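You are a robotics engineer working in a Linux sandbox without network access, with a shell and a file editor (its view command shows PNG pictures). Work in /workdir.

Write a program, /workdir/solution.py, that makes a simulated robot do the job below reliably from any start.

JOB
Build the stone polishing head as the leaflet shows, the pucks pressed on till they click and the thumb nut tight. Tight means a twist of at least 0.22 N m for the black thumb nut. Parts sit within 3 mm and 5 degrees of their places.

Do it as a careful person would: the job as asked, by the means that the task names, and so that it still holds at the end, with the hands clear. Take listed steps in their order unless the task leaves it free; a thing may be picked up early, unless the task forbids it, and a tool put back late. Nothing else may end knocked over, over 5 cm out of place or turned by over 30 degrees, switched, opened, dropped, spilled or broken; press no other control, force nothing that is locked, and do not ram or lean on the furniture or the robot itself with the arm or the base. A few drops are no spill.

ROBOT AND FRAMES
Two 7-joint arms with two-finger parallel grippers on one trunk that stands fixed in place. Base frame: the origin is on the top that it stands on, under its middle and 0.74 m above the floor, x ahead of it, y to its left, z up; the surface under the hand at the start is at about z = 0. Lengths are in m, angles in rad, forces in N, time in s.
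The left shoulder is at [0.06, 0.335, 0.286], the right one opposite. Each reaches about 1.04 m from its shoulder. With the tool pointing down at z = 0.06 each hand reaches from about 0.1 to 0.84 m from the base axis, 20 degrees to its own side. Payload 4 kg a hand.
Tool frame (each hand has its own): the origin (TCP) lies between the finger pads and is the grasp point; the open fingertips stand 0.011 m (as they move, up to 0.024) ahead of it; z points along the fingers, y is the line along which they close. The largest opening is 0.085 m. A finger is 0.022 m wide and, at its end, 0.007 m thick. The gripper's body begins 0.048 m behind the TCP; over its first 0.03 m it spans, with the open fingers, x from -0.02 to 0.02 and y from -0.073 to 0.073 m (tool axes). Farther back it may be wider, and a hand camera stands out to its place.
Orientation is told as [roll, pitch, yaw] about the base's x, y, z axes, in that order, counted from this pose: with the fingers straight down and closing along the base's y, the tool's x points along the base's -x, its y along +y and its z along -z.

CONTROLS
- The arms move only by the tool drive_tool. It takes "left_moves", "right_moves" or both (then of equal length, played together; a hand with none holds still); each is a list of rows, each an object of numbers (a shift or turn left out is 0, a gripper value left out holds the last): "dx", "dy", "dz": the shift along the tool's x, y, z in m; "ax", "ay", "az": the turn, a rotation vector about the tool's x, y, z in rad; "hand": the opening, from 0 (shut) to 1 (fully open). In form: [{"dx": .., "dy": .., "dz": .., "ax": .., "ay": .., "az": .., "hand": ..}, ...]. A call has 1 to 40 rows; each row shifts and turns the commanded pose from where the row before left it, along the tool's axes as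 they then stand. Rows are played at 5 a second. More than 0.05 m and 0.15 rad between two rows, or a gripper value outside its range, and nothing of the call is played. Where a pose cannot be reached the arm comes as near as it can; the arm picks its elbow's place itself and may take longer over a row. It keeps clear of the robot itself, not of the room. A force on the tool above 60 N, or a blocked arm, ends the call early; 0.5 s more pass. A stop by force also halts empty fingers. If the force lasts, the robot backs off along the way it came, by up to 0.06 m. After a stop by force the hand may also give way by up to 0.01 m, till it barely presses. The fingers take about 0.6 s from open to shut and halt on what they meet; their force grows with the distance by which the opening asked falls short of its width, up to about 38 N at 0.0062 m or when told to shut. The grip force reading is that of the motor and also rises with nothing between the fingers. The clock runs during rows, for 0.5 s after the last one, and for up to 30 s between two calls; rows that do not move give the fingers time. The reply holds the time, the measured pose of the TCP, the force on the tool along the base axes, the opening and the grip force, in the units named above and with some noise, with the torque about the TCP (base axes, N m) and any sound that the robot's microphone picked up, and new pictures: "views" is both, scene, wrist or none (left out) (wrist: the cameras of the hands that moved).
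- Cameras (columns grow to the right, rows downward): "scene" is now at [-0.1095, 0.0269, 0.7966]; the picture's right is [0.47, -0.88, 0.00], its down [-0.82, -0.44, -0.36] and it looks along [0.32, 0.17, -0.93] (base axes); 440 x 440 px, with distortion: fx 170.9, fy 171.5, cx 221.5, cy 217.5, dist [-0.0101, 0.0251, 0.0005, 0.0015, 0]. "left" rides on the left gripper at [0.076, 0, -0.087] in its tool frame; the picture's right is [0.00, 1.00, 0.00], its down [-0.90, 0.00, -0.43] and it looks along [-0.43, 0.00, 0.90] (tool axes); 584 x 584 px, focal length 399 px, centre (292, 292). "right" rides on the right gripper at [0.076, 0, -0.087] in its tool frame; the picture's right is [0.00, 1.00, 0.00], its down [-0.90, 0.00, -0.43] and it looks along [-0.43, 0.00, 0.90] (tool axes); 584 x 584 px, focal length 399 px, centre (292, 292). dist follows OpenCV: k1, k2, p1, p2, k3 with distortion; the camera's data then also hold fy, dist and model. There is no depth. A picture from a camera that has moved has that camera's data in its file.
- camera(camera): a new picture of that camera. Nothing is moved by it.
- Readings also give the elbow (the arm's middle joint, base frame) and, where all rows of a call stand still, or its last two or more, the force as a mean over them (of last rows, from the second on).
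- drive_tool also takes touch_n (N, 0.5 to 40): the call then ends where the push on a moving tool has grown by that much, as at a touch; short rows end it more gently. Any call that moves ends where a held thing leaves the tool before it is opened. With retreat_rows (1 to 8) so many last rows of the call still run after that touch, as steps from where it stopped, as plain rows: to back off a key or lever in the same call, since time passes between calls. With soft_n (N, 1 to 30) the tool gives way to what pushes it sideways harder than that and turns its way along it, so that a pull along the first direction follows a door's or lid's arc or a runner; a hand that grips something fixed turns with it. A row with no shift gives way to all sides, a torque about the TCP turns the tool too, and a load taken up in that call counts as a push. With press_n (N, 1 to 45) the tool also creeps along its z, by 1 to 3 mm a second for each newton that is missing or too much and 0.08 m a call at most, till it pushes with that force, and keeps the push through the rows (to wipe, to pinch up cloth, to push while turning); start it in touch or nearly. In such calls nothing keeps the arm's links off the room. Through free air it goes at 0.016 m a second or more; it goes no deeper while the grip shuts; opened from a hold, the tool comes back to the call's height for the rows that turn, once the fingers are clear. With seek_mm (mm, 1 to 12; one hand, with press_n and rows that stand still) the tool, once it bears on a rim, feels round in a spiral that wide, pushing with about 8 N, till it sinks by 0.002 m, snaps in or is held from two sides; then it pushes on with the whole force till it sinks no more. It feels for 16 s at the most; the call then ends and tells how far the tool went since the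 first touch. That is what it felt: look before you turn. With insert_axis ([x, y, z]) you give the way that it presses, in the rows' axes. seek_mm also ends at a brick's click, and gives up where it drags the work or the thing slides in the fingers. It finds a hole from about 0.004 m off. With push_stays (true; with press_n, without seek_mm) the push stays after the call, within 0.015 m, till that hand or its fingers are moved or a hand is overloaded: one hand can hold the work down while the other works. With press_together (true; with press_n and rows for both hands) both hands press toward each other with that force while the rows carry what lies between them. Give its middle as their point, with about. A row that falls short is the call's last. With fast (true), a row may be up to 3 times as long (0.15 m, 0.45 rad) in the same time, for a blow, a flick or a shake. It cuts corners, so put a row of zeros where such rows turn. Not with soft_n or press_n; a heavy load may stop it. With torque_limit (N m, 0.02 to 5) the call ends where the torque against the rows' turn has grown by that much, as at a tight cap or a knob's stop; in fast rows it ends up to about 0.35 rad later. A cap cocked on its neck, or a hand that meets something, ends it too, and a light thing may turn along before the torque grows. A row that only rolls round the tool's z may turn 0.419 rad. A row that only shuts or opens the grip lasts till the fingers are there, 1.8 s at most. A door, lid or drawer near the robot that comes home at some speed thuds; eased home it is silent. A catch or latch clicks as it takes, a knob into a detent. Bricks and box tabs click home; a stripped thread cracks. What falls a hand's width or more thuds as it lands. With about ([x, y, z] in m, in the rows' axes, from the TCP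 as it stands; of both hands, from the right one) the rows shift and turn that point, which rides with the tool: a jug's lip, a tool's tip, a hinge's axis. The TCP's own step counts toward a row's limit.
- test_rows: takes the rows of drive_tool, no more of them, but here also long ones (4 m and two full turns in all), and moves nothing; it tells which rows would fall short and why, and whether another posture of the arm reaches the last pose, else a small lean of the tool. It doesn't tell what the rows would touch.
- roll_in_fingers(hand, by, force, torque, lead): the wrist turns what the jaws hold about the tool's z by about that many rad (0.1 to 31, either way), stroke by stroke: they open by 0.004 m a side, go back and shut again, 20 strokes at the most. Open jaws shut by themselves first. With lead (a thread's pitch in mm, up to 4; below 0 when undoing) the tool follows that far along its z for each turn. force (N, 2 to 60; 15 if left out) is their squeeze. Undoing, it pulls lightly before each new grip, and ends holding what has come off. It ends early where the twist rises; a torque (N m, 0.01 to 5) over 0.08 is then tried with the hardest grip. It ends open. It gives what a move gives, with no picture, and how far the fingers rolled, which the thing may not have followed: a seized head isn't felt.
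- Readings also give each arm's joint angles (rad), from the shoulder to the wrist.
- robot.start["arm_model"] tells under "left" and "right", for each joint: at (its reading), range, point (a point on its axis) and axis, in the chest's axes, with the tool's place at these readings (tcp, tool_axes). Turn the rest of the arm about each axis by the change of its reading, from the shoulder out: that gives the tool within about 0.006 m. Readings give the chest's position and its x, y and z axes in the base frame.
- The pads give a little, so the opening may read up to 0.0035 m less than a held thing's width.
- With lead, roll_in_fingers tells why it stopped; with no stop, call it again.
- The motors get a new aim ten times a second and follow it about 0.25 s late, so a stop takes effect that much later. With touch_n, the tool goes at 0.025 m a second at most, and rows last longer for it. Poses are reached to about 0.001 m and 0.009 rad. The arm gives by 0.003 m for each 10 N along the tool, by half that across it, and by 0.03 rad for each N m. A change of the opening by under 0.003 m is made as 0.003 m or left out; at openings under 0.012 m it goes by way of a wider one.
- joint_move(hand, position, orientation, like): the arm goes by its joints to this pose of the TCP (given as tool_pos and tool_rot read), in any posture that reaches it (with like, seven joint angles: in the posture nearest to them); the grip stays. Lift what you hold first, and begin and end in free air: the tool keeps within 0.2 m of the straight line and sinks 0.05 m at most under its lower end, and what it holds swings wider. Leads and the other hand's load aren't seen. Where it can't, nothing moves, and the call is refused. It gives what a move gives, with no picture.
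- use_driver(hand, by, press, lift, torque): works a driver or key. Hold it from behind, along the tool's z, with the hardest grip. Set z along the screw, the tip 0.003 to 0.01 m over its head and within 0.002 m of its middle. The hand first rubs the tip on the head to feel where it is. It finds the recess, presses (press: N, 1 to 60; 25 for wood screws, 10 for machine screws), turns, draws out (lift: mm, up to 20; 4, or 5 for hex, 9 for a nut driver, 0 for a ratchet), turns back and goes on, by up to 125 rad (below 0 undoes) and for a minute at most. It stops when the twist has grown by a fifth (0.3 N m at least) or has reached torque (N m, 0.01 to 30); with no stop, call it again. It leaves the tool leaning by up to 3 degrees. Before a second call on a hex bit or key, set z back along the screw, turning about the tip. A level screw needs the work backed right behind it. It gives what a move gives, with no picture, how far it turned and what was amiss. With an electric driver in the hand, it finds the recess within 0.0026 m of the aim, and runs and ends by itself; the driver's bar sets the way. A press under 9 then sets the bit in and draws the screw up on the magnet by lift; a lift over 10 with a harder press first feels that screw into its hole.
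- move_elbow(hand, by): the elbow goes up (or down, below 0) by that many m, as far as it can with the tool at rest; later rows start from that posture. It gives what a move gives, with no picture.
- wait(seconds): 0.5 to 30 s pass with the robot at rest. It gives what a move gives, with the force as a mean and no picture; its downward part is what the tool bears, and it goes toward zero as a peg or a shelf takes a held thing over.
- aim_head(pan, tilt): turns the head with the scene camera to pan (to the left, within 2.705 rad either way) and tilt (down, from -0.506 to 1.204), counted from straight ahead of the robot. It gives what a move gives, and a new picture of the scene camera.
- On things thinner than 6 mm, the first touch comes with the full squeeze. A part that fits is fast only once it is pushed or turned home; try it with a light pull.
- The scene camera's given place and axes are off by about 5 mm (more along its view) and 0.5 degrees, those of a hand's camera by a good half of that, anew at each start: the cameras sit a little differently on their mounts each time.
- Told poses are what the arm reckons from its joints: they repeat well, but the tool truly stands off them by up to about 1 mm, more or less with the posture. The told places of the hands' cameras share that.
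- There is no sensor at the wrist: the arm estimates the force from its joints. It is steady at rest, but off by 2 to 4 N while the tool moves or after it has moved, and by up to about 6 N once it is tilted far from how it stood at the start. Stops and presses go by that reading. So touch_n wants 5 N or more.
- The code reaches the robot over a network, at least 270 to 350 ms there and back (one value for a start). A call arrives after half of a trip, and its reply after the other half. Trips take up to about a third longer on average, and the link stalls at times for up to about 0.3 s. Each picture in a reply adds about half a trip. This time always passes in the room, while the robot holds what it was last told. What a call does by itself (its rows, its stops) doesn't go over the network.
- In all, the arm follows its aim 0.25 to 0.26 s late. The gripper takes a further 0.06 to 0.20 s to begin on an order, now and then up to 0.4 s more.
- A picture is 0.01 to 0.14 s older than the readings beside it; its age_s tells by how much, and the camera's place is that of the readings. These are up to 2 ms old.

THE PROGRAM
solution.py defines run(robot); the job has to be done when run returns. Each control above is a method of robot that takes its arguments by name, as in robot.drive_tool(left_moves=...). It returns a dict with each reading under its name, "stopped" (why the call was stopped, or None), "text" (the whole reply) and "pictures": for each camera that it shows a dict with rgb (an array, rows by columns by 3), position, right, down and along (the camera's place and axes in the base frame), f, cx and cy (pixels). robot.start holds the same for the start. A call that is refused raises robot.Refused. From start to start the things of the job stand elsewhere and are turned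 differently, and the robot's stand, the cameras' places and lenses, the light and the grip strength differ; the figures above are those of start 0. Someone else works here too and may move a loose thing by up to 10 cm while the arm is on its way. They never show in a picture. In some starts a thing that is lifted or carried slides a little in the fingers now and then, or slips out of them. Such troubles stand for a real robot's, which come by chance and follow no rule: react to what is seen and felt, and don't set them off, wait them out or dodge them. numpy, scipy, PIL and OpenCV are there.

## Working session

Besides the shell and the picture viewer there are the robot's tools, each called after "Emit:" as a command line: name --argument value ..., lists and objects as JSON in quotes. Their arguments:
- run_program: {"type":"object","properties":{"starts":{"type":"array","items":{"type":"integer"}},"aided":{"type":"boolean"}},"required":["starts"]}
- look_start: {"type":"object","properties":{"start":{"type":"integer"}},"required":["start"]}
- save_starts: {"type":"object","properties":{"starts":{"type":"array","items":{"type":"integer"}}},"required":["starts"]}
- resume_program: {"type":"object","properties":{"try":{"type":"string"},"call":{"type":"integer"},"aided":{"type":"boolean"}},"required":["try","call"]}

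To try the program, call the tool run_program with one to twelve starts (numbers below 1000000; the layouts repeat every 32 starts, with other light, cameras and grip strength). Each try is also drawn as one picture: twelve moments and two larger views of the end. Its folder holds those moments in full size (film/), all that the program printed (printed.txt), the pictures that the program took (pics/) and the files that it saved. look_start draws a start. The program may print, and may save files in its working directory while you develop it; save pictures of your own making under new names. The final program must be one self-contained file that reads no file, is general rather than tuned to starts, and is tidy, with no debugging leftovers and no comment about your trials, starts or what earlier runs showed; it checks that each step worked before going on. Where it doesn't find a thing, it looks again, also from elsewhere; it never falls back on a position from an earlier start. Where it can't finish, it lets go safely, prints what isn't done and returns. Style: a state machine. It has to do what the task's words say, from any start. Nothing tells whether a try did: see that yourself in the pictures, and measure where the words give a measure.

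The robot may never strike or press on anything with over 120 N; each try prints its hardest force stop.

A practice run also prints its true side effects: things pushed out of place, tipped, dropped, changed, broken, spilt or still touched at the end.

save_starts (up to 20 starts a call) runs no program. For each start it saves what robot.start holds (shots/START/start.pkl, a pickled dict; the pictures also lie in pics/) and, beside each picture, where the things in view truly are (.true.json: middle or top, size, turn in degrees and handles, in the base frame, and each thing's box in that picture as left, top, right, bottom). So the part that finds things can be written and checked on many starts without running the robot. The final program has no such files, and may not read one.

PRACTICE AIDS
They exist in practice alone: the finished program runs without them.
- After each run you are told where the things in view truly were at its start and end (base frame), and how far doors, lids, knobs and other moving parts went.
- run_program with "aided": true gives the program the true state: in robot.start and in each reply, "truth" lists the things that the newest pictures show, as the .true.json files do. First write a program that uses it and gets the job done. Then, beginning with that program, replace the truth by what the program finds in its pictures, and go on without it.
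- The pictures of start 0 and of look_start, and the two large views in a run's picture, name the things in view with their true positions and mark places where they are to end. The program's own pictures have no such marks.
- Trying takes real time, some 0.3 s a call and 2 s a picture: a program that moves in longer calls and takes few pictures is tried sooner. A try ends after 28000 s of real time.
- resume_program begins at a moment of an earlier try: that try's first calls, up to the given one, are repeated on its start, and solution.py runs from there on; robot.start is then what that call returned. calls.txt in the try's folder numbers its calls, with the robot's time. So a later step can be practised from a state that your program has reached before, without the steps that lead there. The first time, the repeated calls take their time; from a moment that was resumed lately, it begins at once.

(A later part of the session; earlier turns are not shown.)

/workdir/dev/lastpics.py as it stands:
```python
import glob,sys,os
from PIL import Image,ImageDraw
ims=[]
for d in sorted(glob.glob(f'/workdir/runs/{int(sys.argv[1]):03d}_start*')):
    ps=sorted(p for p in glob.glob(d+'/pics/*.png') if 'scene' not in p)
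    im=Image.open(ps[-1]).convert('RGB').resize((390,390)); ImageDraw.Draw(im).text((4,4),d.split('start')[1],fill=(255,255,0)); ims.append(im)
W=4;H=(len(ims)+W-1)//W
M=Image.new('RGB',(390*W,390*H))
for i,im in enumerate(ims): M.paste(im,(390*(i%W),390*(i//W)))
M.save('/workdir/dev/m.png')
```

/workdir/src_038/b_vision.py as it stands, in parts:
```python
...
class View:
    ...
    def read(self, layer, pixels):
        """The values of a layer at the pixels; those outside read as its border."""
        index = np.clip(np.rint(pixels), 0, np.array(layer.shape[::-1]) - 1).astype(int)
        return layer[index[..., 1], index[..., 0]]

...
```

Emit:
run_program --starts '[236,237,238,243,245,247,250,252,266,260,273,287]'

```text
start 236: the program ran to its end; ended at 1294 s after 609 calls; force stops 0; side effects: none; picture: runs/038_start236/film.png
truly, at the start (base frame, m): drive disc middle [0.244, 0.426, 0.022], turned -94.0 degrees; red cushion ring middle [0.391, 0.239, 0.005], turned 108.0 degrees; red cushion ring middle [0.34, 0.013, 0.005], turned -55.0 degrees; red cushion ring middle [0.126, 0.009, 0.005], turned -97.0 degrees; blue brush block middle [0.363, 0.155, 0.017], turned -157.0 degrees; blue brush block middle [0.109, -0.093, 0.017], turned 14.0 degrees; blue brush block middle [0.544, 0.0, 0.017], turned -95.0 degrees; brass clamp washer middle [0.252, 0.096, 0.005], turned -90.0 degrees; yellow splash ring middle [0.249, 0.734, 0.014], turned -160.0 degrees; green polishing puck middle [0.2, 0.015, 0.011], turned 79.0 degrees; green polishing puck middle [0.127, 0.105, 0.011], turned -120.0 degrees; green polishing puck middle [0.211, 0.248, 0.011], turned 88.0 degrees; black thumb nut middle [0.475, 0.079, 0.008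], turned 19.0 degrees; polishing head leaflet middle [0.581, 0.519, 0.133], turned -71.0 degrees; blue lens middle [0.364, -0.225, 0.013], turned -90.0 degrees; white reflector middle [0.292, -0.225, 0.015], turned -90.0 degrees
truly, at the end (base frame, m): drive disc middle [0.245, 0.425, 0.022], turned -94.0 degrees; red cushion ring middle [0.214, 0.488, 0.023], turned 153.0 degrees; red cushion ring middle [0.206, 0.366, 0.023], turned 159.0 degrees; blue brush block middle [0.191, 0.428, 0.035], turned 176.0 degrees; blue brush block middle [0.269, 0.376, 0.035], turned -63.0 degrees; blue brush block middle [0.275, 0.471, 0.035], turned 57.0 degrees; brass clamp washer middle [0.245, 0.426, 0.028], turned -16.0 degrees; yellow splash ring middle [0.245, 0.425, 0.021], turned 106.0 degrees; green polishing puck middle [0.314, 0.421, 0.039], turned 166.0 degrees; green polishing puck middle [0.213, 0.488, 0.039], turned -5.0 degrees; green polishing puck middle [0.206, 0.367, 0.039], turned 145.0 degrees; black thumb nut middle [0.245, 0.425, 0.041], turned 54.0 degrees
approach: the brush block lies otherwise than it seemed
The polishing head is built.

start 237: the program ran to its end; ended at 1170 s after 502 calls; force stops 0; side effects: none; picture: runs/038_start237/film.png
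truly, at the start (base frame, m): drive disc middle [0.333, 0.648, 0.022], turned -18.0 degrees; red cushion ring middle [0.357, 0.191, 0.005], turned -145.0 degrees; red cushion ring middle [0.389, 0.121, 0.005], turned 92.0 degrees; red cushion ring middle [0.171, 0.238, 0.005], turned 63.0 degrees; blue brush block middle [0.485, 0.443, 0.017], turned -96.0 degrees; blue brush block middle [0.244, 0.443, 0.017], turned 84.0 degrees; blue brush block middle [0.477, 0.25, 0.017], turned 124.0 degrees; brass clamp washer middle [0.213, 0.341, 0.005], turned 71.0 degrees; yellow splash ring middle [0.302, 0.956, 0.014], turned -76.0 degrees; green polishing puck middle [0.016, 0.24, 0.011], turned 159.0 degrees; green polishing puck middle [0.343, 0.321, 0.011], turned -176.0 degrees; black thumb nut middle [0.428, 0.358, 0.008], turned 80.0 degrees; blue lens middle [0.364, -0.025, 0.013], turned -90.0 degrees; polishing head leaflet middle [0.648, 0.58, 0.133], turned -88.0 degrees; white reflector middle [0.292, -0.025, 0.015], turned -90.0 degrees; parts rest middle [0.292, -0.025, 0.005], turned -90.0 degrees
truly, at the end (base frame, m): drive disc middle [0.333, 0.648, 0.022], turned -18.0 degrees; red cushion ring middle [0.354, 0.714, 0.023], turned -43.0 degrees; red cushion ring middle [0.264, 0.633, 0.023], turned 154.0 degrees; blue brush block middle [0.386, 0.659, 0.035], turned 12.0 degrees; blue brush block middle [0.296, 0.689, 0.035], turned 132.0 degrees; blue brush block middle [0.316, 0.597, 0.035], turned -108.0 degrees; brass clamp washer middle [0.333, 0.648, 0.028], turned 117.0 degrees; yellow splash ring middle [0.333, 0.649, 0.021], turned -123.0 degrees; green polishing puck middle [0.264, 0.634, 0.039], turned -55.0 degrees; green polishing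 puck middle [0.354, 0.715, 0.039], turned -123.0 degrees; green polishing puck middle [0.38, 0.596, 0.039], turned -29.0 degrees; black thumb nut middle [0.333, 0.648, 0.041], turned 131.0 degrees
grasp: the fingers met something on the way to the cushion ring
carry: stopped in row 7 (left hand): the held thing left the tool; the commanded pose is now the measured one
The polishing head is built.

start 238: the program ran to its end; ended at 1015 s after 429 calls; force stops 0; side effects: none; picture: runs/038_start238/film.png
truly, at the start (base frame, m): drive disc middle [0.26, 0.27, 0.022], turned -90.0 degrees; red cushion ring middle [0.416, 0.128, 0.005], turned -62.0 degrees; red cushion ring middle [0.318, -0.006, 0.005], turned -23.0 degrees; red cushion ring middle [0.457, 0.023, 0.005], turned 167.0 degrees; blue brush block middle [0.211, -0.036, 0.017], turned 179.0 degrees; blue brush block middle [0.112, 0.007, 0.017], turned -3.0 degrees; blue brush block middle [0.406, -0.239, 0.017], turned -148.0 degrees; brass clamp washer middle [0.477, -0.129, 0.005], turned -115.0 degrees; yellow splash ring middle [0.126, 0.57, 0.014], turned -6.0 degrees; green polishing puck middle [0.034, 0.211, 0.011], turned 110.0 degrees; green polishing puck middle [0.263, 0.106, 0.011], turned 150.0 degrees; green polishing puck middle [0.093, -0.164, 0.011], turned 77.0 degrees; black thumb nut middle [0.247, -0.139, 0.008], turned 137.0 degrees; polishing head leaflet middle [0.609, 0.318, 0.133], turned -93.0 degrees; blue lens middle [0.314, -0.375, 0.013], turned -90.0 degrees
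truly, at the end (base frame, m): drive disc middle [0.26, 0.27, 0.022], turned -90.0 degrees; red cushion ring middle [0.225, 0.331, 0.023], turned 8.0 degrees; red cushion ring middle [0.225, 0.209, 0.023], turned -13.0 degrees; blue brush block middle [0.206, 0.27, 0.035], turned 180.0 degrees; blue brush block middle [0.287, 0.317, 0.035], turned 60.0 degrees; blue brush block middle [0.287, 0.222, 0.035], turned -60.0 degrees; brass clamp washer middle [0.261, 0.271, 0.028], turned -24.0 degrees; yellow splash ring middle [0.26, 0.271, 0.021], turned -166.0 degrees; green polishing puck middle [0.225, 0.331, 0.039], turned 110.0 degrees; green polishing puck middle [0.225, 0.21, 0.039], turned 150.0 degrees; green polishing puck middle [0.33, 0.27, 0.039], turned 107.0 degrees; black thumb nut middle [0.26, 0.27, 0.041], turned -179.0 degrees
The polishing head is built.

start 243: the program ran to its end; ended at 1039 s after 459 calls; force stops 0; side effects: none; picture: runs/038_start243/film.png
truly, at the start (base frame, m): drive disc middle [0.247, 0.522, 0.022], turned -94.0 degrees; red cushion ring middle [0.042, 0.496, 0.005], turned 171.0 degrees; red cushion ring middle [0.338, 0.317, 0.005], turned 150.0 degrees; red cushion ring middle [0.173, 0.328, 0.005], turned -104.0 degrees; blue brush block middle [0.48, 0.259, 0.017], turned -159.0 degrees; blue brush block middle [0.449, 0.12, 0.017], turned 11.0 degrees; blue brush block middle [0.152, 0.26, 0.017], turned 179.0 degrees; brass clamp washer middle [0.188, 0.083, 0.005], turned -128.0 degrees; yellow splash ring middle [0.307, 0.853, 0.014], turned -75.0 degrees; green polishing puck middle [0.429, 0.52, 0.011], turned 39.0 degrees; green polishing puck middle [0.22, 0.173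, 0.011], turned 95.0 degrees; green polishing puck middle [0.254, 0.275, 0.011], turned -28.0 degrees; black thumb nut middle [0.344, 0.166, 0.008], turned 35.0 degrees; blue lens middle [0.314, -0.125, 0.013], turned -90.0 degrees; polishing head leaflet middle [0.607, 0.534, 0.133], turned -84.0 degrees; white reflector middle [0.242, -0.125, 0.015], turned -90.0 degrees
truly, at the end (base frame, m): drive disc middle [0.247, 0.523, 0.022], turned -94.0 degrees; red cushion ring middle [0.208, 0.465, 0.023], turned 118.0 degrees; red cushion ring middle [0.217, 0.585, 0.023], turned 32.0 degrees; blue brush block middle [0.272, 0.473, 0.035], turned -64.0 degrees; blue brush block middle [0.278, 0.568, 0.035], turned 57.0 degrees; blue brush block middle [0.193, 0.526, 0.035], turned 177.0 degrees; brass clamp washer middle [0.248, 0.523, 0.028], turned -32.0 degrees; yellow splash ring middle [0.248, 0.523, 0.021], turned -69.0 degrees; green polishing puck middle [0.317, 0.518, 0.039], turned 45.0 degrees; green polishing puck middle [0.217, 0.586, 0.039], turned -169.0 degrees; green polishing puck middle [0.208, 0.465, 0.039], turned 38.0 degrees; black thumb nut middle [0.247, 0.523, 0.041], turned 142.0 degrees
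The polishing head is built.

start 245: the program ran to its end; ended at 1342 s after 584 calls; force stops 0; side effects: none; picture: runs/038_start245/film.png
truly, at the start (base frame, m): drive disc middle [0.249, 0.459, 0.022], turned -88.0 degrees; red cushion ring middle [0.413, 0.073, 0.005], turned 74.0 degrees; red cushion ring middle [0.152, 0.121, 0.005], turned -27.0 degrees; blue brush block middle [0.287, 0.277, 0.017], turned -165.0 degrees; blue brush block middle [0.054, 0.172, 0.017], turned 61.0 degrees; blue brush block middle [0.395, 0.209, 0.017], turned -143.0 degrees; brass clamp washer middle [-0.028, 0.164, 0.005], turned 97.0 degrees; yellow splash ring middle [0.175, 0.751, 0.014], turned -164.0 degrees; green polishing puck middle [0.414, 0.331, 0.011], turned 73.0 degrees; green polishing puck middle [0.253, 0.046, 0.011], turned 172.0 degrees; green polishing puck middle [-0.037, 0.325, 0.011], turned -116.0 degrees; black thumb nut middle [0.192, 0.237, 0.008], turned -173.0 degrees; blue lens middle [0.314, -0.175, 0.013], turned -90.0 degrees; polishing head leaflet middle [0.587, 0.538, 0.133], turned -96.0 degrees; white reflector middle [0.242, -0.175, 0.015], turned -90.0 degrees; parts rest middle [0.242, -0.175, 0.005], turned -90.0 degrees
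truly, at the end (base frame, m): drive disc middle [0.316, 0.504, 0.022], turned -88.0 degrees; red cushion ring middle [0.284, 0.442, 0.023], turned 111.0 degrees; red cushion ring middle [0.278, 0.562, 0.023], turned 139.0 degrees; blue brush block middle [0.346, 0.457, 0.035], turned -58.0 degrees; blue brush block middle [0.341, 0.551, 0.035], turned 62.0 degrees; blue brush block middle [0.262, 0.502, 0.035], turned -178.0 degrees; brass clamp washer middle [0.316, 0.503, 0.028], turned -55.0 degrees; yellow splash ring middle [0.317, 0.503, 0.021], turned -163.0 degrees; green polishing puck middle [0.386, 0.507, 0.039], turned 105.0 degrees; green polishing puck middle [0.278, 0.563, 0.039], turned -87.0 degrees; green polishing puck middle [0.283, 0.442, 0.039], turned 134.0 degrees; black thumb nut middle [0.316, 0.504, 0.041], turned -51.0 degrees
align: the drive disc is not where it was
carry: stopped in row 3 (left hand): the held thing left the tool; the commanded pose is now the measured one
The polishing head is built.

start 247: the program ran to its end; ended at 1024 s after 458 calls; force stops 0; side effects: none; picture: runs/038_start247/film.png
truly, at the start (base frame, m): drive disc middle [0.354, 0.474, 0.022], turned -94.0 degrees; red cushion ring middle [0.165, 0.16, 0.005], turned 101.0 degrees; red cushion ring middle [0.158, 0.315, 0.005], turned 137.0 degrees; red cushion ring middle [0.387, 0.24, 0.005], turned 166.0 degrees; blue brush block middle [0.465, 0.299, 0.017], turned -86.0 degrees; blue brush block middle [0.435, 0.014, 0.017], turned 106.0 degrees; blue brush block middle [0.458, 0.151, 0.017], turned -157.0 degrees; brass clamp washer middle [0.309, 0.233, 0.005], turned 8.0 degrees; yellow splash ring middle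 [0.242, 0.764, 0.014], turned 91.0 degrees; green polishing puck middle [0.041, 0.158, 0.011], turned -72.0 degrees; green polishing puck middle [0.332, 0.084, 0.011], turned -98.0 degrees; green polishing puck middle [0.351, 0.314, 0.011], turned 0.0 degrees; black thumb nut middle [0.205, -0.003, 0.008], turned -145.0 degrees; blue lens middle [0.364, -0.175, 0.013], turned -90.0 degrees; white reflector middle [0.292, -0.175, 0.015], turned -90.0 degrees; parts rest middle [0.292, -0.175, 0.005], turned -90.0 degrees
truly, at the end (base frame, m): drive disc middle [0.354, 0.473, 0.022], turned -94.0 degrees; red cushion ring middle [0.425, 0.469, 0.023], turned -173.0 degrees; red cushion ring middle [0.315, 0.416, 0.023], turned -49.0 degrees; blue brush block middle [0.385, 0.518, 0.035], turned 56.0 degrees; blue brush block middle [0.301, 0.478, 0.035], turned 176.0 degrees; blue brush block middle [0.378, 0.424, 0.035], turned -64.0 degrees; brass clamp washer middle [0.355, 0.473, 0.028], turned 54.0 degrees; yellow splash ring middle [0.355, 0.474, 0.021], turned 57.0 degrees; green polishing puck middle [0.315, 0.416, 0.039], turned 25.0 degrees; green polishing puck middle [0.324, 0.537, 0.039], turned -22.0 degrees; green polishing puck middle [0.424, 0.468, 0.039], turned 77.0 degrees; black thumb nut middle [0.354, 0.473, 0.041], turned -64.0 degrees
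carry: stopped in row 5 (left hand): the held thing left the tool; the commanded pose is now the measured one
The polishing head is built.

start 250: the program ran to its end; ended at 1087 s after 467 calls; force stops 0; side effects: none; picture: runs/038_start250/film.png
truly, at the start (base frame, m): drive disc middle [0.439, -0.015, 0.022], turned -16.0 degrees; red cushion ring middle [0.122, 0.252, 0.005], turned 167.0 degrees; red cushion ring middle [0.105, -0.105, 0.005], turned -29.0 degrees; red cushion ring middle [0.249, 0.219, 0.005], turned -64.0 degrees; blue brush block middle [0.383, 0.207, 0.017], turned 143.0 degrees; blue brush block middle [0.224, 0.341, 0.017], turned -111.0 degrees; blue brush block middle [0.11, 0.003, 0.017], turned 13.0 degrees; brass clamp washer middle [0.042, 0.124, 0.005], turned -30.0 degrees; yellow splash ring middle [0.739, -0.008, 0.014], turned 124.0 degrees; green polishing puck middle [0.261, 0.006, 0.011], turned -82.0 degrees; green polishing puck middle [0.238, -0.083, 0.011], turned -113.0 degrees; green polishing puck middle [0.105, -0.212, 0.011], turned 80.0 degrees; black thumb nut middle [0.199, 0.098, 0.008], turned 9.0 degrees; polishing head leaflet middle [0.466, -0.317, 0.133], turned -174.0 degrees
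truly, at the end (base frame, m): drive disc middle [0.44, -0.014, 0.022], turned -16.0 degrees; red cushion ring middle [0.489, -0.063, 0.023], turned 5.0 degrees; red cushion ring middle [0.372, -0.03, 0.023], turned -110.0 degrees; blue brush block middle [0.402, 0.026, 0.035], turned 134.0 degrees; blue brush block middle [0.492, -0.001, 0.035], turned 14.0 degrees; blue brush block middle [0.425, -0.066, 0.035], turned -106.0 degrees; brass clamp washer middle [0.439, -0.014, 0.028], turned -5.0 degrees; yellow splash ring middle [0.44, -0.013, 0.021], turned 159.0 degrees; green polishing puck middle [0.459, 0.054, 0.039], turned -97.0 degrees; green polishing puck middle [0.372, -0.031, 0.039], turned -118.0 degrees; green polishing puck middle [0.488, -0.064, 0.039], turned -26.0 degrees; black thumb nut middle [0.44, -0.014, 0.041], turned -41.0 degrees
The polishing head is built.

start 252: the program ran to its end; ended at 1210 s after 519 calls; force stops 0; side effects: none; picture: runs/038_start252/film.png
truly, at the start (base frame, m): drive disc middle [0.31, 0.614, 0.022], turned -95.0 degrees; red cushion ring middle [0.468, 0.261, 0.005], turned -144.0 degrees; blue brush block middle [0.057, 0.595, 0.017], turned 37.0 degrees; blue brush block middle [0.488, 0.343, 0.017], turned -169.0 degrees; blue brush block middle [0.462, 0.423, 0.017], turned 148.0 degrees; brass clamp washer middle [0.023, 0.431, 0.005], turned 41.0 degrees; yellow splash ring middle [0.26, 0.903, 0.014], turned 43.0 degrees; green polishing puck middle [0.313, 0.44, 0.011], turned 38.0 degrees; green polishing puck middle [0.333, 0.238, 0.011], turned 67.0 degrees; green polishing puck middle [0.135, 0.262, 0.011], turned 98.0 degrees; black thumb nut middle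 [0.345, 0.314, 0.008], turned -160.0 degrees; polishing head leaflet middle [0.61, 0.716, 0.133], turned -103.0 degrees; blue lens middle [0.364, -0.025, 0.013], turned -90.0 degrees; white reflector middle [0.292, -0.025, 0.015], turned -90.0 degrees; parts rest middle [0.292, -0.025, 0.005], turned -90.0 degrees; green lamp board middle [0.22, -0.025, 0.012], turned -90.0 degrees
truly, at the end (base frame, m): drive disc middle [0.368, 0.643, 0.022], turned -96.0 degrees; red cushion ring middle [0.339, 0.708, 0.023], turned 103.0 degrees; red cushion ring middle [0.328, 0.587, 0.023], turned -80.0 degrees; blue brush block middle [0.4, 0.687, 0.035], turned 54.0 degrees; blue brush block middle [0.314, 0.649, 0.035], turned 174.0 degrees; blue brush block middle [0.391, 0.594, 0.035], turned -66.0 degrees; brass clamp washer middle [0.368, 0.643, 0.028], turned -19.0 degrees; yellow splash ring middle [0.368, 0.643, 0.021], turned 18.0 degrees; green polishing puck middle [0.339, 0.707, 0.039], turned 73.0 degrees; green polishing puck middle [0.327, 0.587, 0.039], turned 131.0 degrees; green polishing puck middle [0.438, 0.637, 0.039], turned 177.0 degrees; black thumb nut middle [0.368, 0.643, 0.041], turned -104.0 degrees
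align: the drive disc is not where it was
The polishing head is built.

start 266: the program ran to its end; ended at 1165 s after 509 calls; force stops 0; side effects: none; picture: runs/038_start266/film.png
truly, at the start (base frame, m): drive disc middle [0.291, 0.55, 0.022], turned -18.0 degrees; red cushion ring middle [0.29, 0.155, 0.005], turned -86.0 degrees; red cushion ring middle [0.429, 0.23, 0.005], turned -176.0 degrees; blue brush block middle [0.316, 0.334, 0.017], turned 104.0 degrees; blue brush block middle [0.389, 0.327, 0.017], turned -80.0 degrees; blue brush block middle [0.133, 0.237, 0.017], turned -34.0 degrees; brass clamp washer middle [0.332, 0.08, 0.005], turned 4.0 degrees; yellow splash ring middle [0.347, 0.85, 0.014], turned 108.0 degrees; green polishing puck middle [0.224, 0.328, 0.011], turned -180.0 degrees; green polishing puck middle [0.305, 0.225, 0.011], turned -3.0 degrees; green polishing puck middle [0.169, 0.091, 0.011], turned 99.0 degrees; black thumb nut middle [0.15, 0.158, 0.008], turned 169.0 degrees; polishing head leaflet middle [0.557, 0.479, 0.133], turned -90.0 degrees; blue lens middle [0.314, -0.125, 0.013], turned -90.0 degrees; white reflector middle [0.242, -0.125, 0.015], turned -90.0 degrees; parts rest middle [0.242, -0.125, 0.005], turned -90.0 degrees
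truly, at the end (base frame, m): drive disc middle [0.288, 0.55, 0.022], turned -17.0 degrees; red cushion ring middle [0.22, 0.535, 0.023], turned -12.0 degrees; red cushion ring middle [0.336, 0.5, 0.023], turned -122.0 degrees; blue brush block middle [0.272, 0.498, 0.035], turned -107.0 degrees; blue brush block middle [0.341, 0.563, 0.035], turned 13.0 degrees; blue brush block middle [0.251, 0.591, 0.035], turned 134.0 degrees; brass clamp washer middle [0.289, 0.55, 0.028], turned 67.0 degrees; yellow splash ring middle [0.288, 0.55, 0.021], turned 151.0 degrees; green polishing puck middle [0.308, 0.618, 0.039], turned -127.0 degrees; green polishing puck middle [0.336, 0.5, 0.039], turned 51.0 degrees; green polishing puck middle [0.22, 0.534, 0.039], turned -137.0 degrees; black thumb nut middle [0.288, 0.55, 0.041], turned -98.0 degrees
carry: stopped in row 4 (left hand): the held thing left the tool; the commanded pose is now the measured one
insert: the brush block did not go in
The polishing head is built.

start 260: the program ran to its end; ended at 972 s after 433 calls; force stops 0; side effects: none; picture: runs/038_start260/film.png
truly, at the start (base frame, m): drive disc middle [0.335, 0.373, 0.022], turned 98.0 degrees; red cushion ring middle [0.153, -0.036, 0.005], turned -126.0 degrees; red cushion ring middle [0.045, 0.149, 0.005], turned -92.0 degrees; red cushion ring middle [0.119, 0.117, 0.005], turned 126.0 degrees; blue brush block middle [0.358, 0.196, 0.017], turned 127.0 degrees; blue brush block middle [0.226, 0.114, 0.017], turned -74.0 degrees; blue brush block middle [0.485, -0.059, 0.017], turned 119.0 degrees; brass clamp washer middle [0.253, -0.036, 0.005], turned 143.0 degrees; yellow splash ring middle [0.332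, 0.625, 0.014], turned 93.0 degrees; green polishing puck middle [0.156, 0.3, 0.011], turned -24.0 degrees; green polishing puck middle [0.433, 0.095, 0.011], turned -108.0 degrees; green polishing puck middle [0.334, 0.102, 0.011], turned -167.0 degrees; black thumb nut middle [0.4, -0.003, 0.008], turned -66.0 degrees; polishing head leaflet middle [0.622, 0.222, 0.133], turned -78.0 degrees
truly, at the end (base frame, m): drive disc middle [0.334, 0.374, 0.022], turned 98.0 degrees; red cushion ring middle [0.264, 0.365, 0.023], turned -125.0 degrees; red cushion ring middle [0.36, 0.439, 0.023], turned -126.0 degrees; blue brush block middle [0.313, 0.323, 0.035], turned -112.0 degrees; blue brush block middle [0.387, 0.382, 0.035], turned 8.0 degrees; blue brush block middle [0.3, 0.418, 0.035], turned 128.0 degrees; brass clamp washer middle [0.333, 0.374, 0.028], turned -139.0 degrees; yellow splash ring middle [0.333, 0.374, 0.021], turned 53.0 degrees; green polishing puck middle [0.36, 0.439, 0.039], turned 102.0 degrees; green polishing puck middle [0.377, 0.319, 0.039], turned -90.0 degrees; green polishing puck middle [0.264, 0.364, 0.039], turned -149.0 degrees; black thumb nut middle [0.334, 0.374, 0.041], turned -13.0 degrees
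The polishing head is built.

start 273: the program ran to its end; ended at 1105 s after 482 calls; force stops 0; side effects: none; picture: runs/038_start273/film.png
truly, at the start (base frame, m): drive disc middle [0.262, 0.545, 0.022], turned 1.0 degrees; red cushion ring middle [0.245, 0.178, 0.005], turned 33.0 degrees; red cushion ring middle [0.143, 0.068, 0.005], turned 163.0 degrees; red cushion ring middle [0.556, 0.122, 0.005], turned -141.0 degrees; blue brush block middle [0.28, 0.382, 0.017], turned -21.0 degrees; blue brush block middle [0.206, 0.33, 0.017], turned -96.0 degrees; blue brush block middle [0.398, 0.228, 0.017], turned 64.0 degrees; brass clamp washer middle [0.468, 0.357, 0.005], turned 25.0 degrees; yellow splash ring middle [0.361, 0.806, 0.014], turned -162.0 degrees; green polishing puck middle [0.517, 0.272, 0.011], turned 0.0 degrees; green polishing puck middle [0.377, 0.331, 0.011], turned -102.0 degrees; green polishing puck middle [0.297, 0.06, 0.011], turned -58.0 degrees; black thumb nut middle [0.407, 0.028, 0.008], turned 24.0 degrees; polishing head leaflet middle [0.66, 0.539, 0.133], turned -98.0 degrees; blue lens middle [0.364, -0.125, 0.013], turned -90.0 degrees; white reflector middle [0.292, -0.125, 0.015], turned -90.0 degrees
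truly, at the end (base frame, m): drive disc middle [0.344, 0.565, 0.022], turned 2.0 degrees; red cushion ring middle [0.405, 0.532, 0.023], turned 76.0 degrees; red cushion ring middle [0.284, 0.528, 0.023], turned -89.0 degrees; blue brush block middle [0.296, 0.591, 0.035], turned 151.0 degrees; blue brush block middle [0.346, 0.51, 0.035], turned -88.0 degrees; blue brush block middle [0.391, 0.594, 0.035], turned 31.0 degrees; brass clamp washer middle [0.344, 0.565, 0.028], turned 57.0 degrees; yellow splash ring middle [0.344, 0.565, 0.021], turned 180.0 degrees; green polishing puck middle [0.406, 0.532, 0.039], turned 41.0 degrees; green polishing puck middle [0.342, 0.635, 0.039], turned -50.0 degrees; green polishing puck middle [0.285, 0.528, 0.039], turned 33.0 degrees; black thumb nut middle [0.344, 0.565, 0.041], turned 130.0 degrees
align: the drive disc is not where it was
The polishing head is built.

start 287: the program ran to its end; ended at 989 s after 432 calls; force stops 0; side effects: none; picture: runs/038_start287/film.png
truly, at the start (base frame, m): drive disc middle [0.271, 0.134, 0.022], turned -83.0 degrees; red cushion ring middle [0.347, -0.042, 0.005], turned 80.0 degrees; red cushion ring middle [0.212, -0.088, 0.005], turned 95.0 degrees; red cushion ring middle [0.192, -0.334, 0.005], turned 40.0 degrees; blue brush block middle [0.49, -0.375, 0.017], turned 76.0 degrees; blue brush block middle [0.149, -0.253, 0.017], turned 36.0 degrees; blue brush block middle [0.474, -0.033, 0.017], turned -39.0 degrees; brass clamp washer middle [0.45, -0.248, 0.005], turned 107.0 degrees; yellow splash ring middle [0.266, 0.437, 0.014], turned -148.0 degrees; green polishing puck middle [0.315, -0.194, 0.011], turned 168.0 degrees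; green polishing puck middle [0.094, 0.076, 0.011], turned 167.0 degrees; green polishing puck middle [0.064, -0.129, 0.011], turned -43.0 degrees; black thumb nut middle [0.207, -0.173, 0.008], turned 169.0 degrees; polishing head leaflet middle [0.636, 0.165, 0.133], turned -90.0 degrees; blue lens middle [0.364, -0.525, 0.013], turned -90.0 degrees; white reflector middle [0.292, -0.525, 0.015], turned -90.0 degrees
truly, at the end (base frame, m): drive disc middle [0.271, 0.134, 0.022], turned -84.0 degrees; red cushion ring middle [0.243, 0.07, 0.023], turned 107.0 degrees; red cushion ring middle [0.23, 0.191, 0.023], turned 120.0 degrees; blue brush block middle [0.294, 0.184, 0.035], turned 66.0 degrees; blue brush block middle [0.218, 0.129, 0.035], turned -174.0 degrees; blue brush block middle [0.303, 0.09, 0.035], turned -54.0 degrees; brass clamp washer middle [0.272, 0.135, 0.028], turned 133.0 degrees; yellow splash ring middle [0.271, 0.134, 0.021], turned 97.0 degrees; green polishing puck middle [0.341, 0.142, 0.039], turned -166.0 degrees; green polishing puck middle [0.243, 0.07, 0.039], turned -137.0 degrees; green polishing puck middle [0.23, 0.191, 0.039], turned -56.0 degrees; black thumb nut middle [0.271, 0.134, 0.041], turned -143.0 degrees
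The polishing head is built.
```

```bash
cd /workdir; python3 dev/lastpics.py 38; cat dev/endcheck.py | head -40
```

```text
import sys,glob,json,numpy as np
from PIL import Image,ImageDraw
sys.path.insert(0,'/workdir'); import solution as S
# disc(x,y,yaw); pucks; brushes(x,y,yaw); washer; nut; splash  (true end places, mm / deg)
T={
129:((295,563,-91),[(365,563),(259,503),(260,624)],[(321,516,-62),(323,610,59),(241,564,180)],(294,563),(295,563),(294,564)),
132:((336,374,98),[(266,365),(378,319),(362,439)],[(315,325,-112),(390,381,8),(302,418,128)],(336,374),(336,374),(335,374)),
133:((511,50,94),[(550,-9),(542,112),(441,45)],[(480,95,124),(566,53,4),(487,1,-116)],(512,50),(511,50),(511,49)),
134:((231,387,-90),[(196,447),(197,326),(301,387)],[(178,387,-180),(259,339,-60),(258,434,60)],(231,386),(231,387),(232,386)),
135:((341,583,179),[(339,513),(402,617),(281,619)],[(293,557,-152),(388,554,-31),(342,637,89)],(341,583),(341,583),(341,583)),
139:((243,584,-93),[(211,646),(313,580),(205,525)],[(268,535,-64),(273,629,58),(189,586,177)],(242,584),(243,584),(243,583)),
141:((333,648,-18),[(264,633),(354,715),(380,596)],[(386,660,11),(296,689,132),(316,596,-108)],(332,648),(333,648),(333,648)),
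147:((248,523,-94),[(318,518),(217,586),(209,465)],[(272,474,-64),(279,568,56),(193,527,176)],(248,523),(248,523),(247,523)),
149:((325,473,-88),[(395,475),(288,532),(292,411)],[(355,426,-58),(351,521,61),(271,471,-178)],(326,473),(325,473),(326,473)),
151:((354,473,-94),[(314,416),(324,537),(424,468)],[(384,518,56),(300,478,176),(377,425,-64)],(355,474),(354,473),(354,473)),
}
ims=[]
for n,(d,P,B,w,nu,sp) in T.items():
    c=np.array(d[:2]); a=np.radians(d[2]+90)
    pegs=c+70*S.direction(a+np.arange(3)*S.TURN/3); pa=a+(np.arange(3)+.5)*S.TURN/3; pk=c+54.5*S.direction(pa)
    e=[S.length(pegs-p).min() for p in P]+[S.length(pk-b[:2]).min() for b in B]+[S.length(c-x) for x in(w,nu,sp)]
    ang=max(abs(np.degrees(S.wrap(pa-np.radians(b[2])))).min() for b in B)
    best=(0,None)
    for p in sorted(glob.glob(f'/workdir/runs/024_start{n}/pics/*.png')):
        if 'scene' in p: continue
        j=json.load(open(p[:-3]+'json')); rgb=np.array(Image.open(p).convert('RGB')).astype(float)
        R=np.column_stack([j[k] for k in('right','down','along')]); sh=[]
        for g in pegs:
            l=(S.circle(.015,.028,16)+[*g/1e3,0]-j['position'])@R
            px=np.rint(l[:,:2]/l[:,2:]*j['f']+[j['cx'],j['cy']]).astype(int); ok=(l[:,2]>0)&((px>=0)&(px<584)).all(1)
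            v=rgb[px[ok,1],px[ok,0]]; sh.append((v[:,0]>1.9*v[:,1]+5).sum()/16)
        if min(sh)>best[0]: best=(min(sh),p)
    print(n,'worst %.1f mm %.0f deg'%(max(e),ang),'red on all three pegs',best[0],best[1] and best[1][-13:])
    im=Image.open(best[1]).convert('RGB').resize((300,300)); ImageDraw.Draw(im).text((4,4),str(n),fill=(255,255,0)); ims.append(im)
M=Image.new('RGB',(1500,600))
for i,im in enumerate(ims): M.paste(im,(300*(i%5),300*(i//5)))
M.save('m.png')
```

View /workdir/dev/m.png

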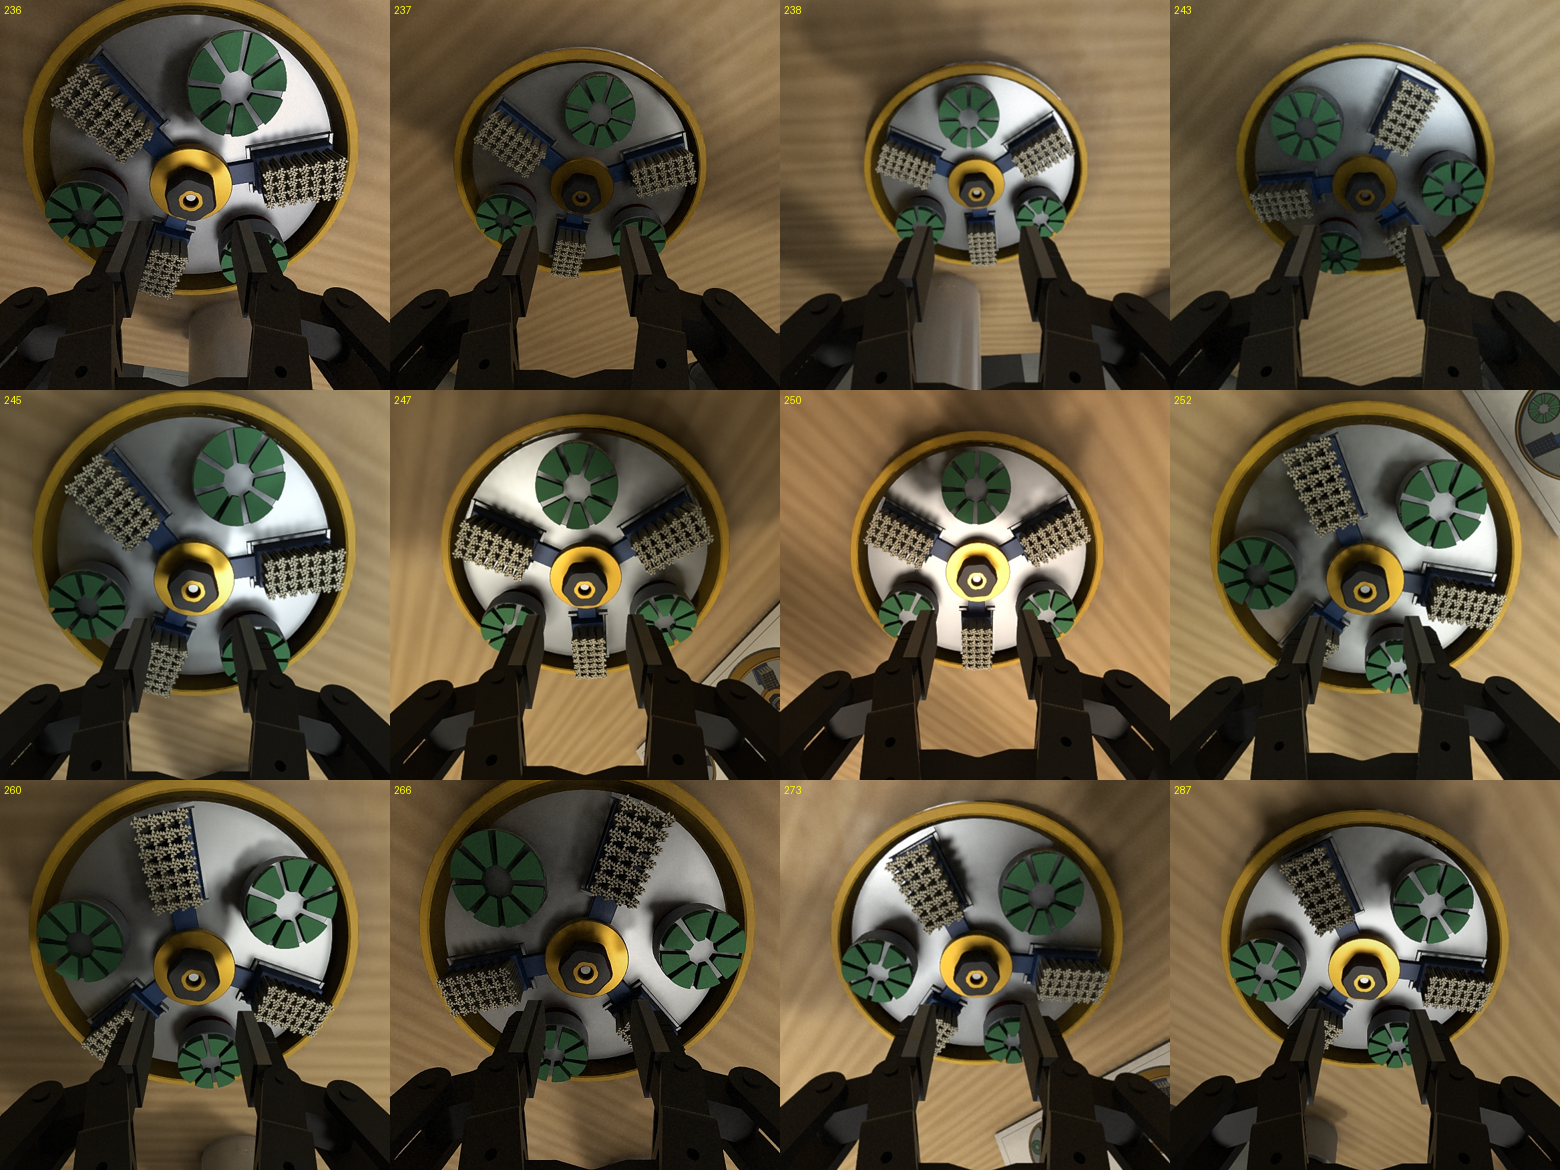

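```bash
cd /workdir/dev; python3 - <<'EOF'
t=open('endcheck.py').read()
a=t.index('T={'); b=t.index('ims=[]')
t=t[:a]+'''T={
236:((245,425,-94),[(314,421),(213,488),(206,367)],[(191,428,176),(269,376,-63),(275,471,57)],(245,426),(245,425),(245,425)),
237:((333,648,-18),[(264,634),(354,715),(380,596)],[(386,659,12),(296,689,132),(316,597,-108)],(333,648),(333,648),(333,649)),
238:((260,270,-90),[(225,331),(225,210),(330,270)],[(206,270,180),(287,317,60),(287,222,-60)],(261,271),(260,270),(260,271)),
243:((247,523,-94),[(317,518),(217,586),(208,465)],[(272,473,-64),(278,568,57),(193,526,177)],(248,523),(247,523),(248,523)),
245:((316,504,-88),[(386,507),(278,563),(283,442)],[(346,457,-58),(341,551,62),(262,502,-178)],(316,503),(316,504),(317,503)),
247:((354,473,-94),[(315,416),(324,537),(424,468)],[(385,518,56),(301,478,176),(378,424,-64)],(355,473),(354,473),(355,474)),
250:((440,-14,-16),[(459,54),(372,-31),(488,-64)],[(402,26,134),(492,-1,14),(425,-66,-106)],(439,-14),(440,-14),(440,-13)),
252:((368,643,-96),[(339,707),(327,587),(438,637)],[(400,687,54),(314,649,174),(391,594,-66)],(368,643),(368,643),(368,643)),
266:((288,550,-17),[(308,618),(336,500),(220,534)],[(272,498,-107),(341,563,13),(251,591,134)],(289,550),(288,550),(288,550)),
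260:((334,374,98),[(360,439),(377,319),(264,364)],[(313,323,-112),(387,382,8),(300,418,128)],(333,374),(334,374),(333,374)),
273:((344,565,2),[(406,532),(342,635),(285,528)],[(296,591,151),(346,510,-88),(391,594,31)],(344,565),(344,565),(344,565)),
287:((271,134,-84),[(341,142),(243,70),(230,191)],[(294,184,66),(218,129,-174),(303,90,-54)],(272,135),(271,134),(271,134)),
}
'''+t[b:].replace('024_start','038_start').replace('(1500,600)','(1200,900)').replace('i%5','i%4').replace('i//5','i//4')
open('endcheck.py','w').write(t)
EOF
python3 endcheck.py
```

```text
236 worst 1.3 mm 1 deg red on all three pegs 0.3125 /165_left.png
237 worst 1.0 mm 0 deg red on all three pegs 0.5 /186_left.png
238 worst 1.4 mm 0 deg red on all three pegs 0.75 125_right.png
243 worst 1.5 mm 1 deg red on all three pegs 0.375 /166_left.png
245 worst 1.4 mm 0 deg red on all three pegs 0.5 /228_left.png
247 worst 1.8 mm 0 deg red on all three pegs 0.5 /163_left.png
250 worst 1.0 mm 0 deg red on all three pegs 0.8125 165_right.png
252 worst 1.4 mm 0 deg red on all three pegs 0.4375 /179_left.png
266 worst 1.2 mm 1 deg red on all three pegs 0.1875 /121_left.png
260 worst 1.1 mm 0 deg red on all three pegs 0.375 147_right.png
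273 worst 0.8 mm 1 deg red on all three pegs 0.5625 /169_left.png
287 worst 1.4 mm 0 deg red on all three pegs 0.8125 /144_left.png
```

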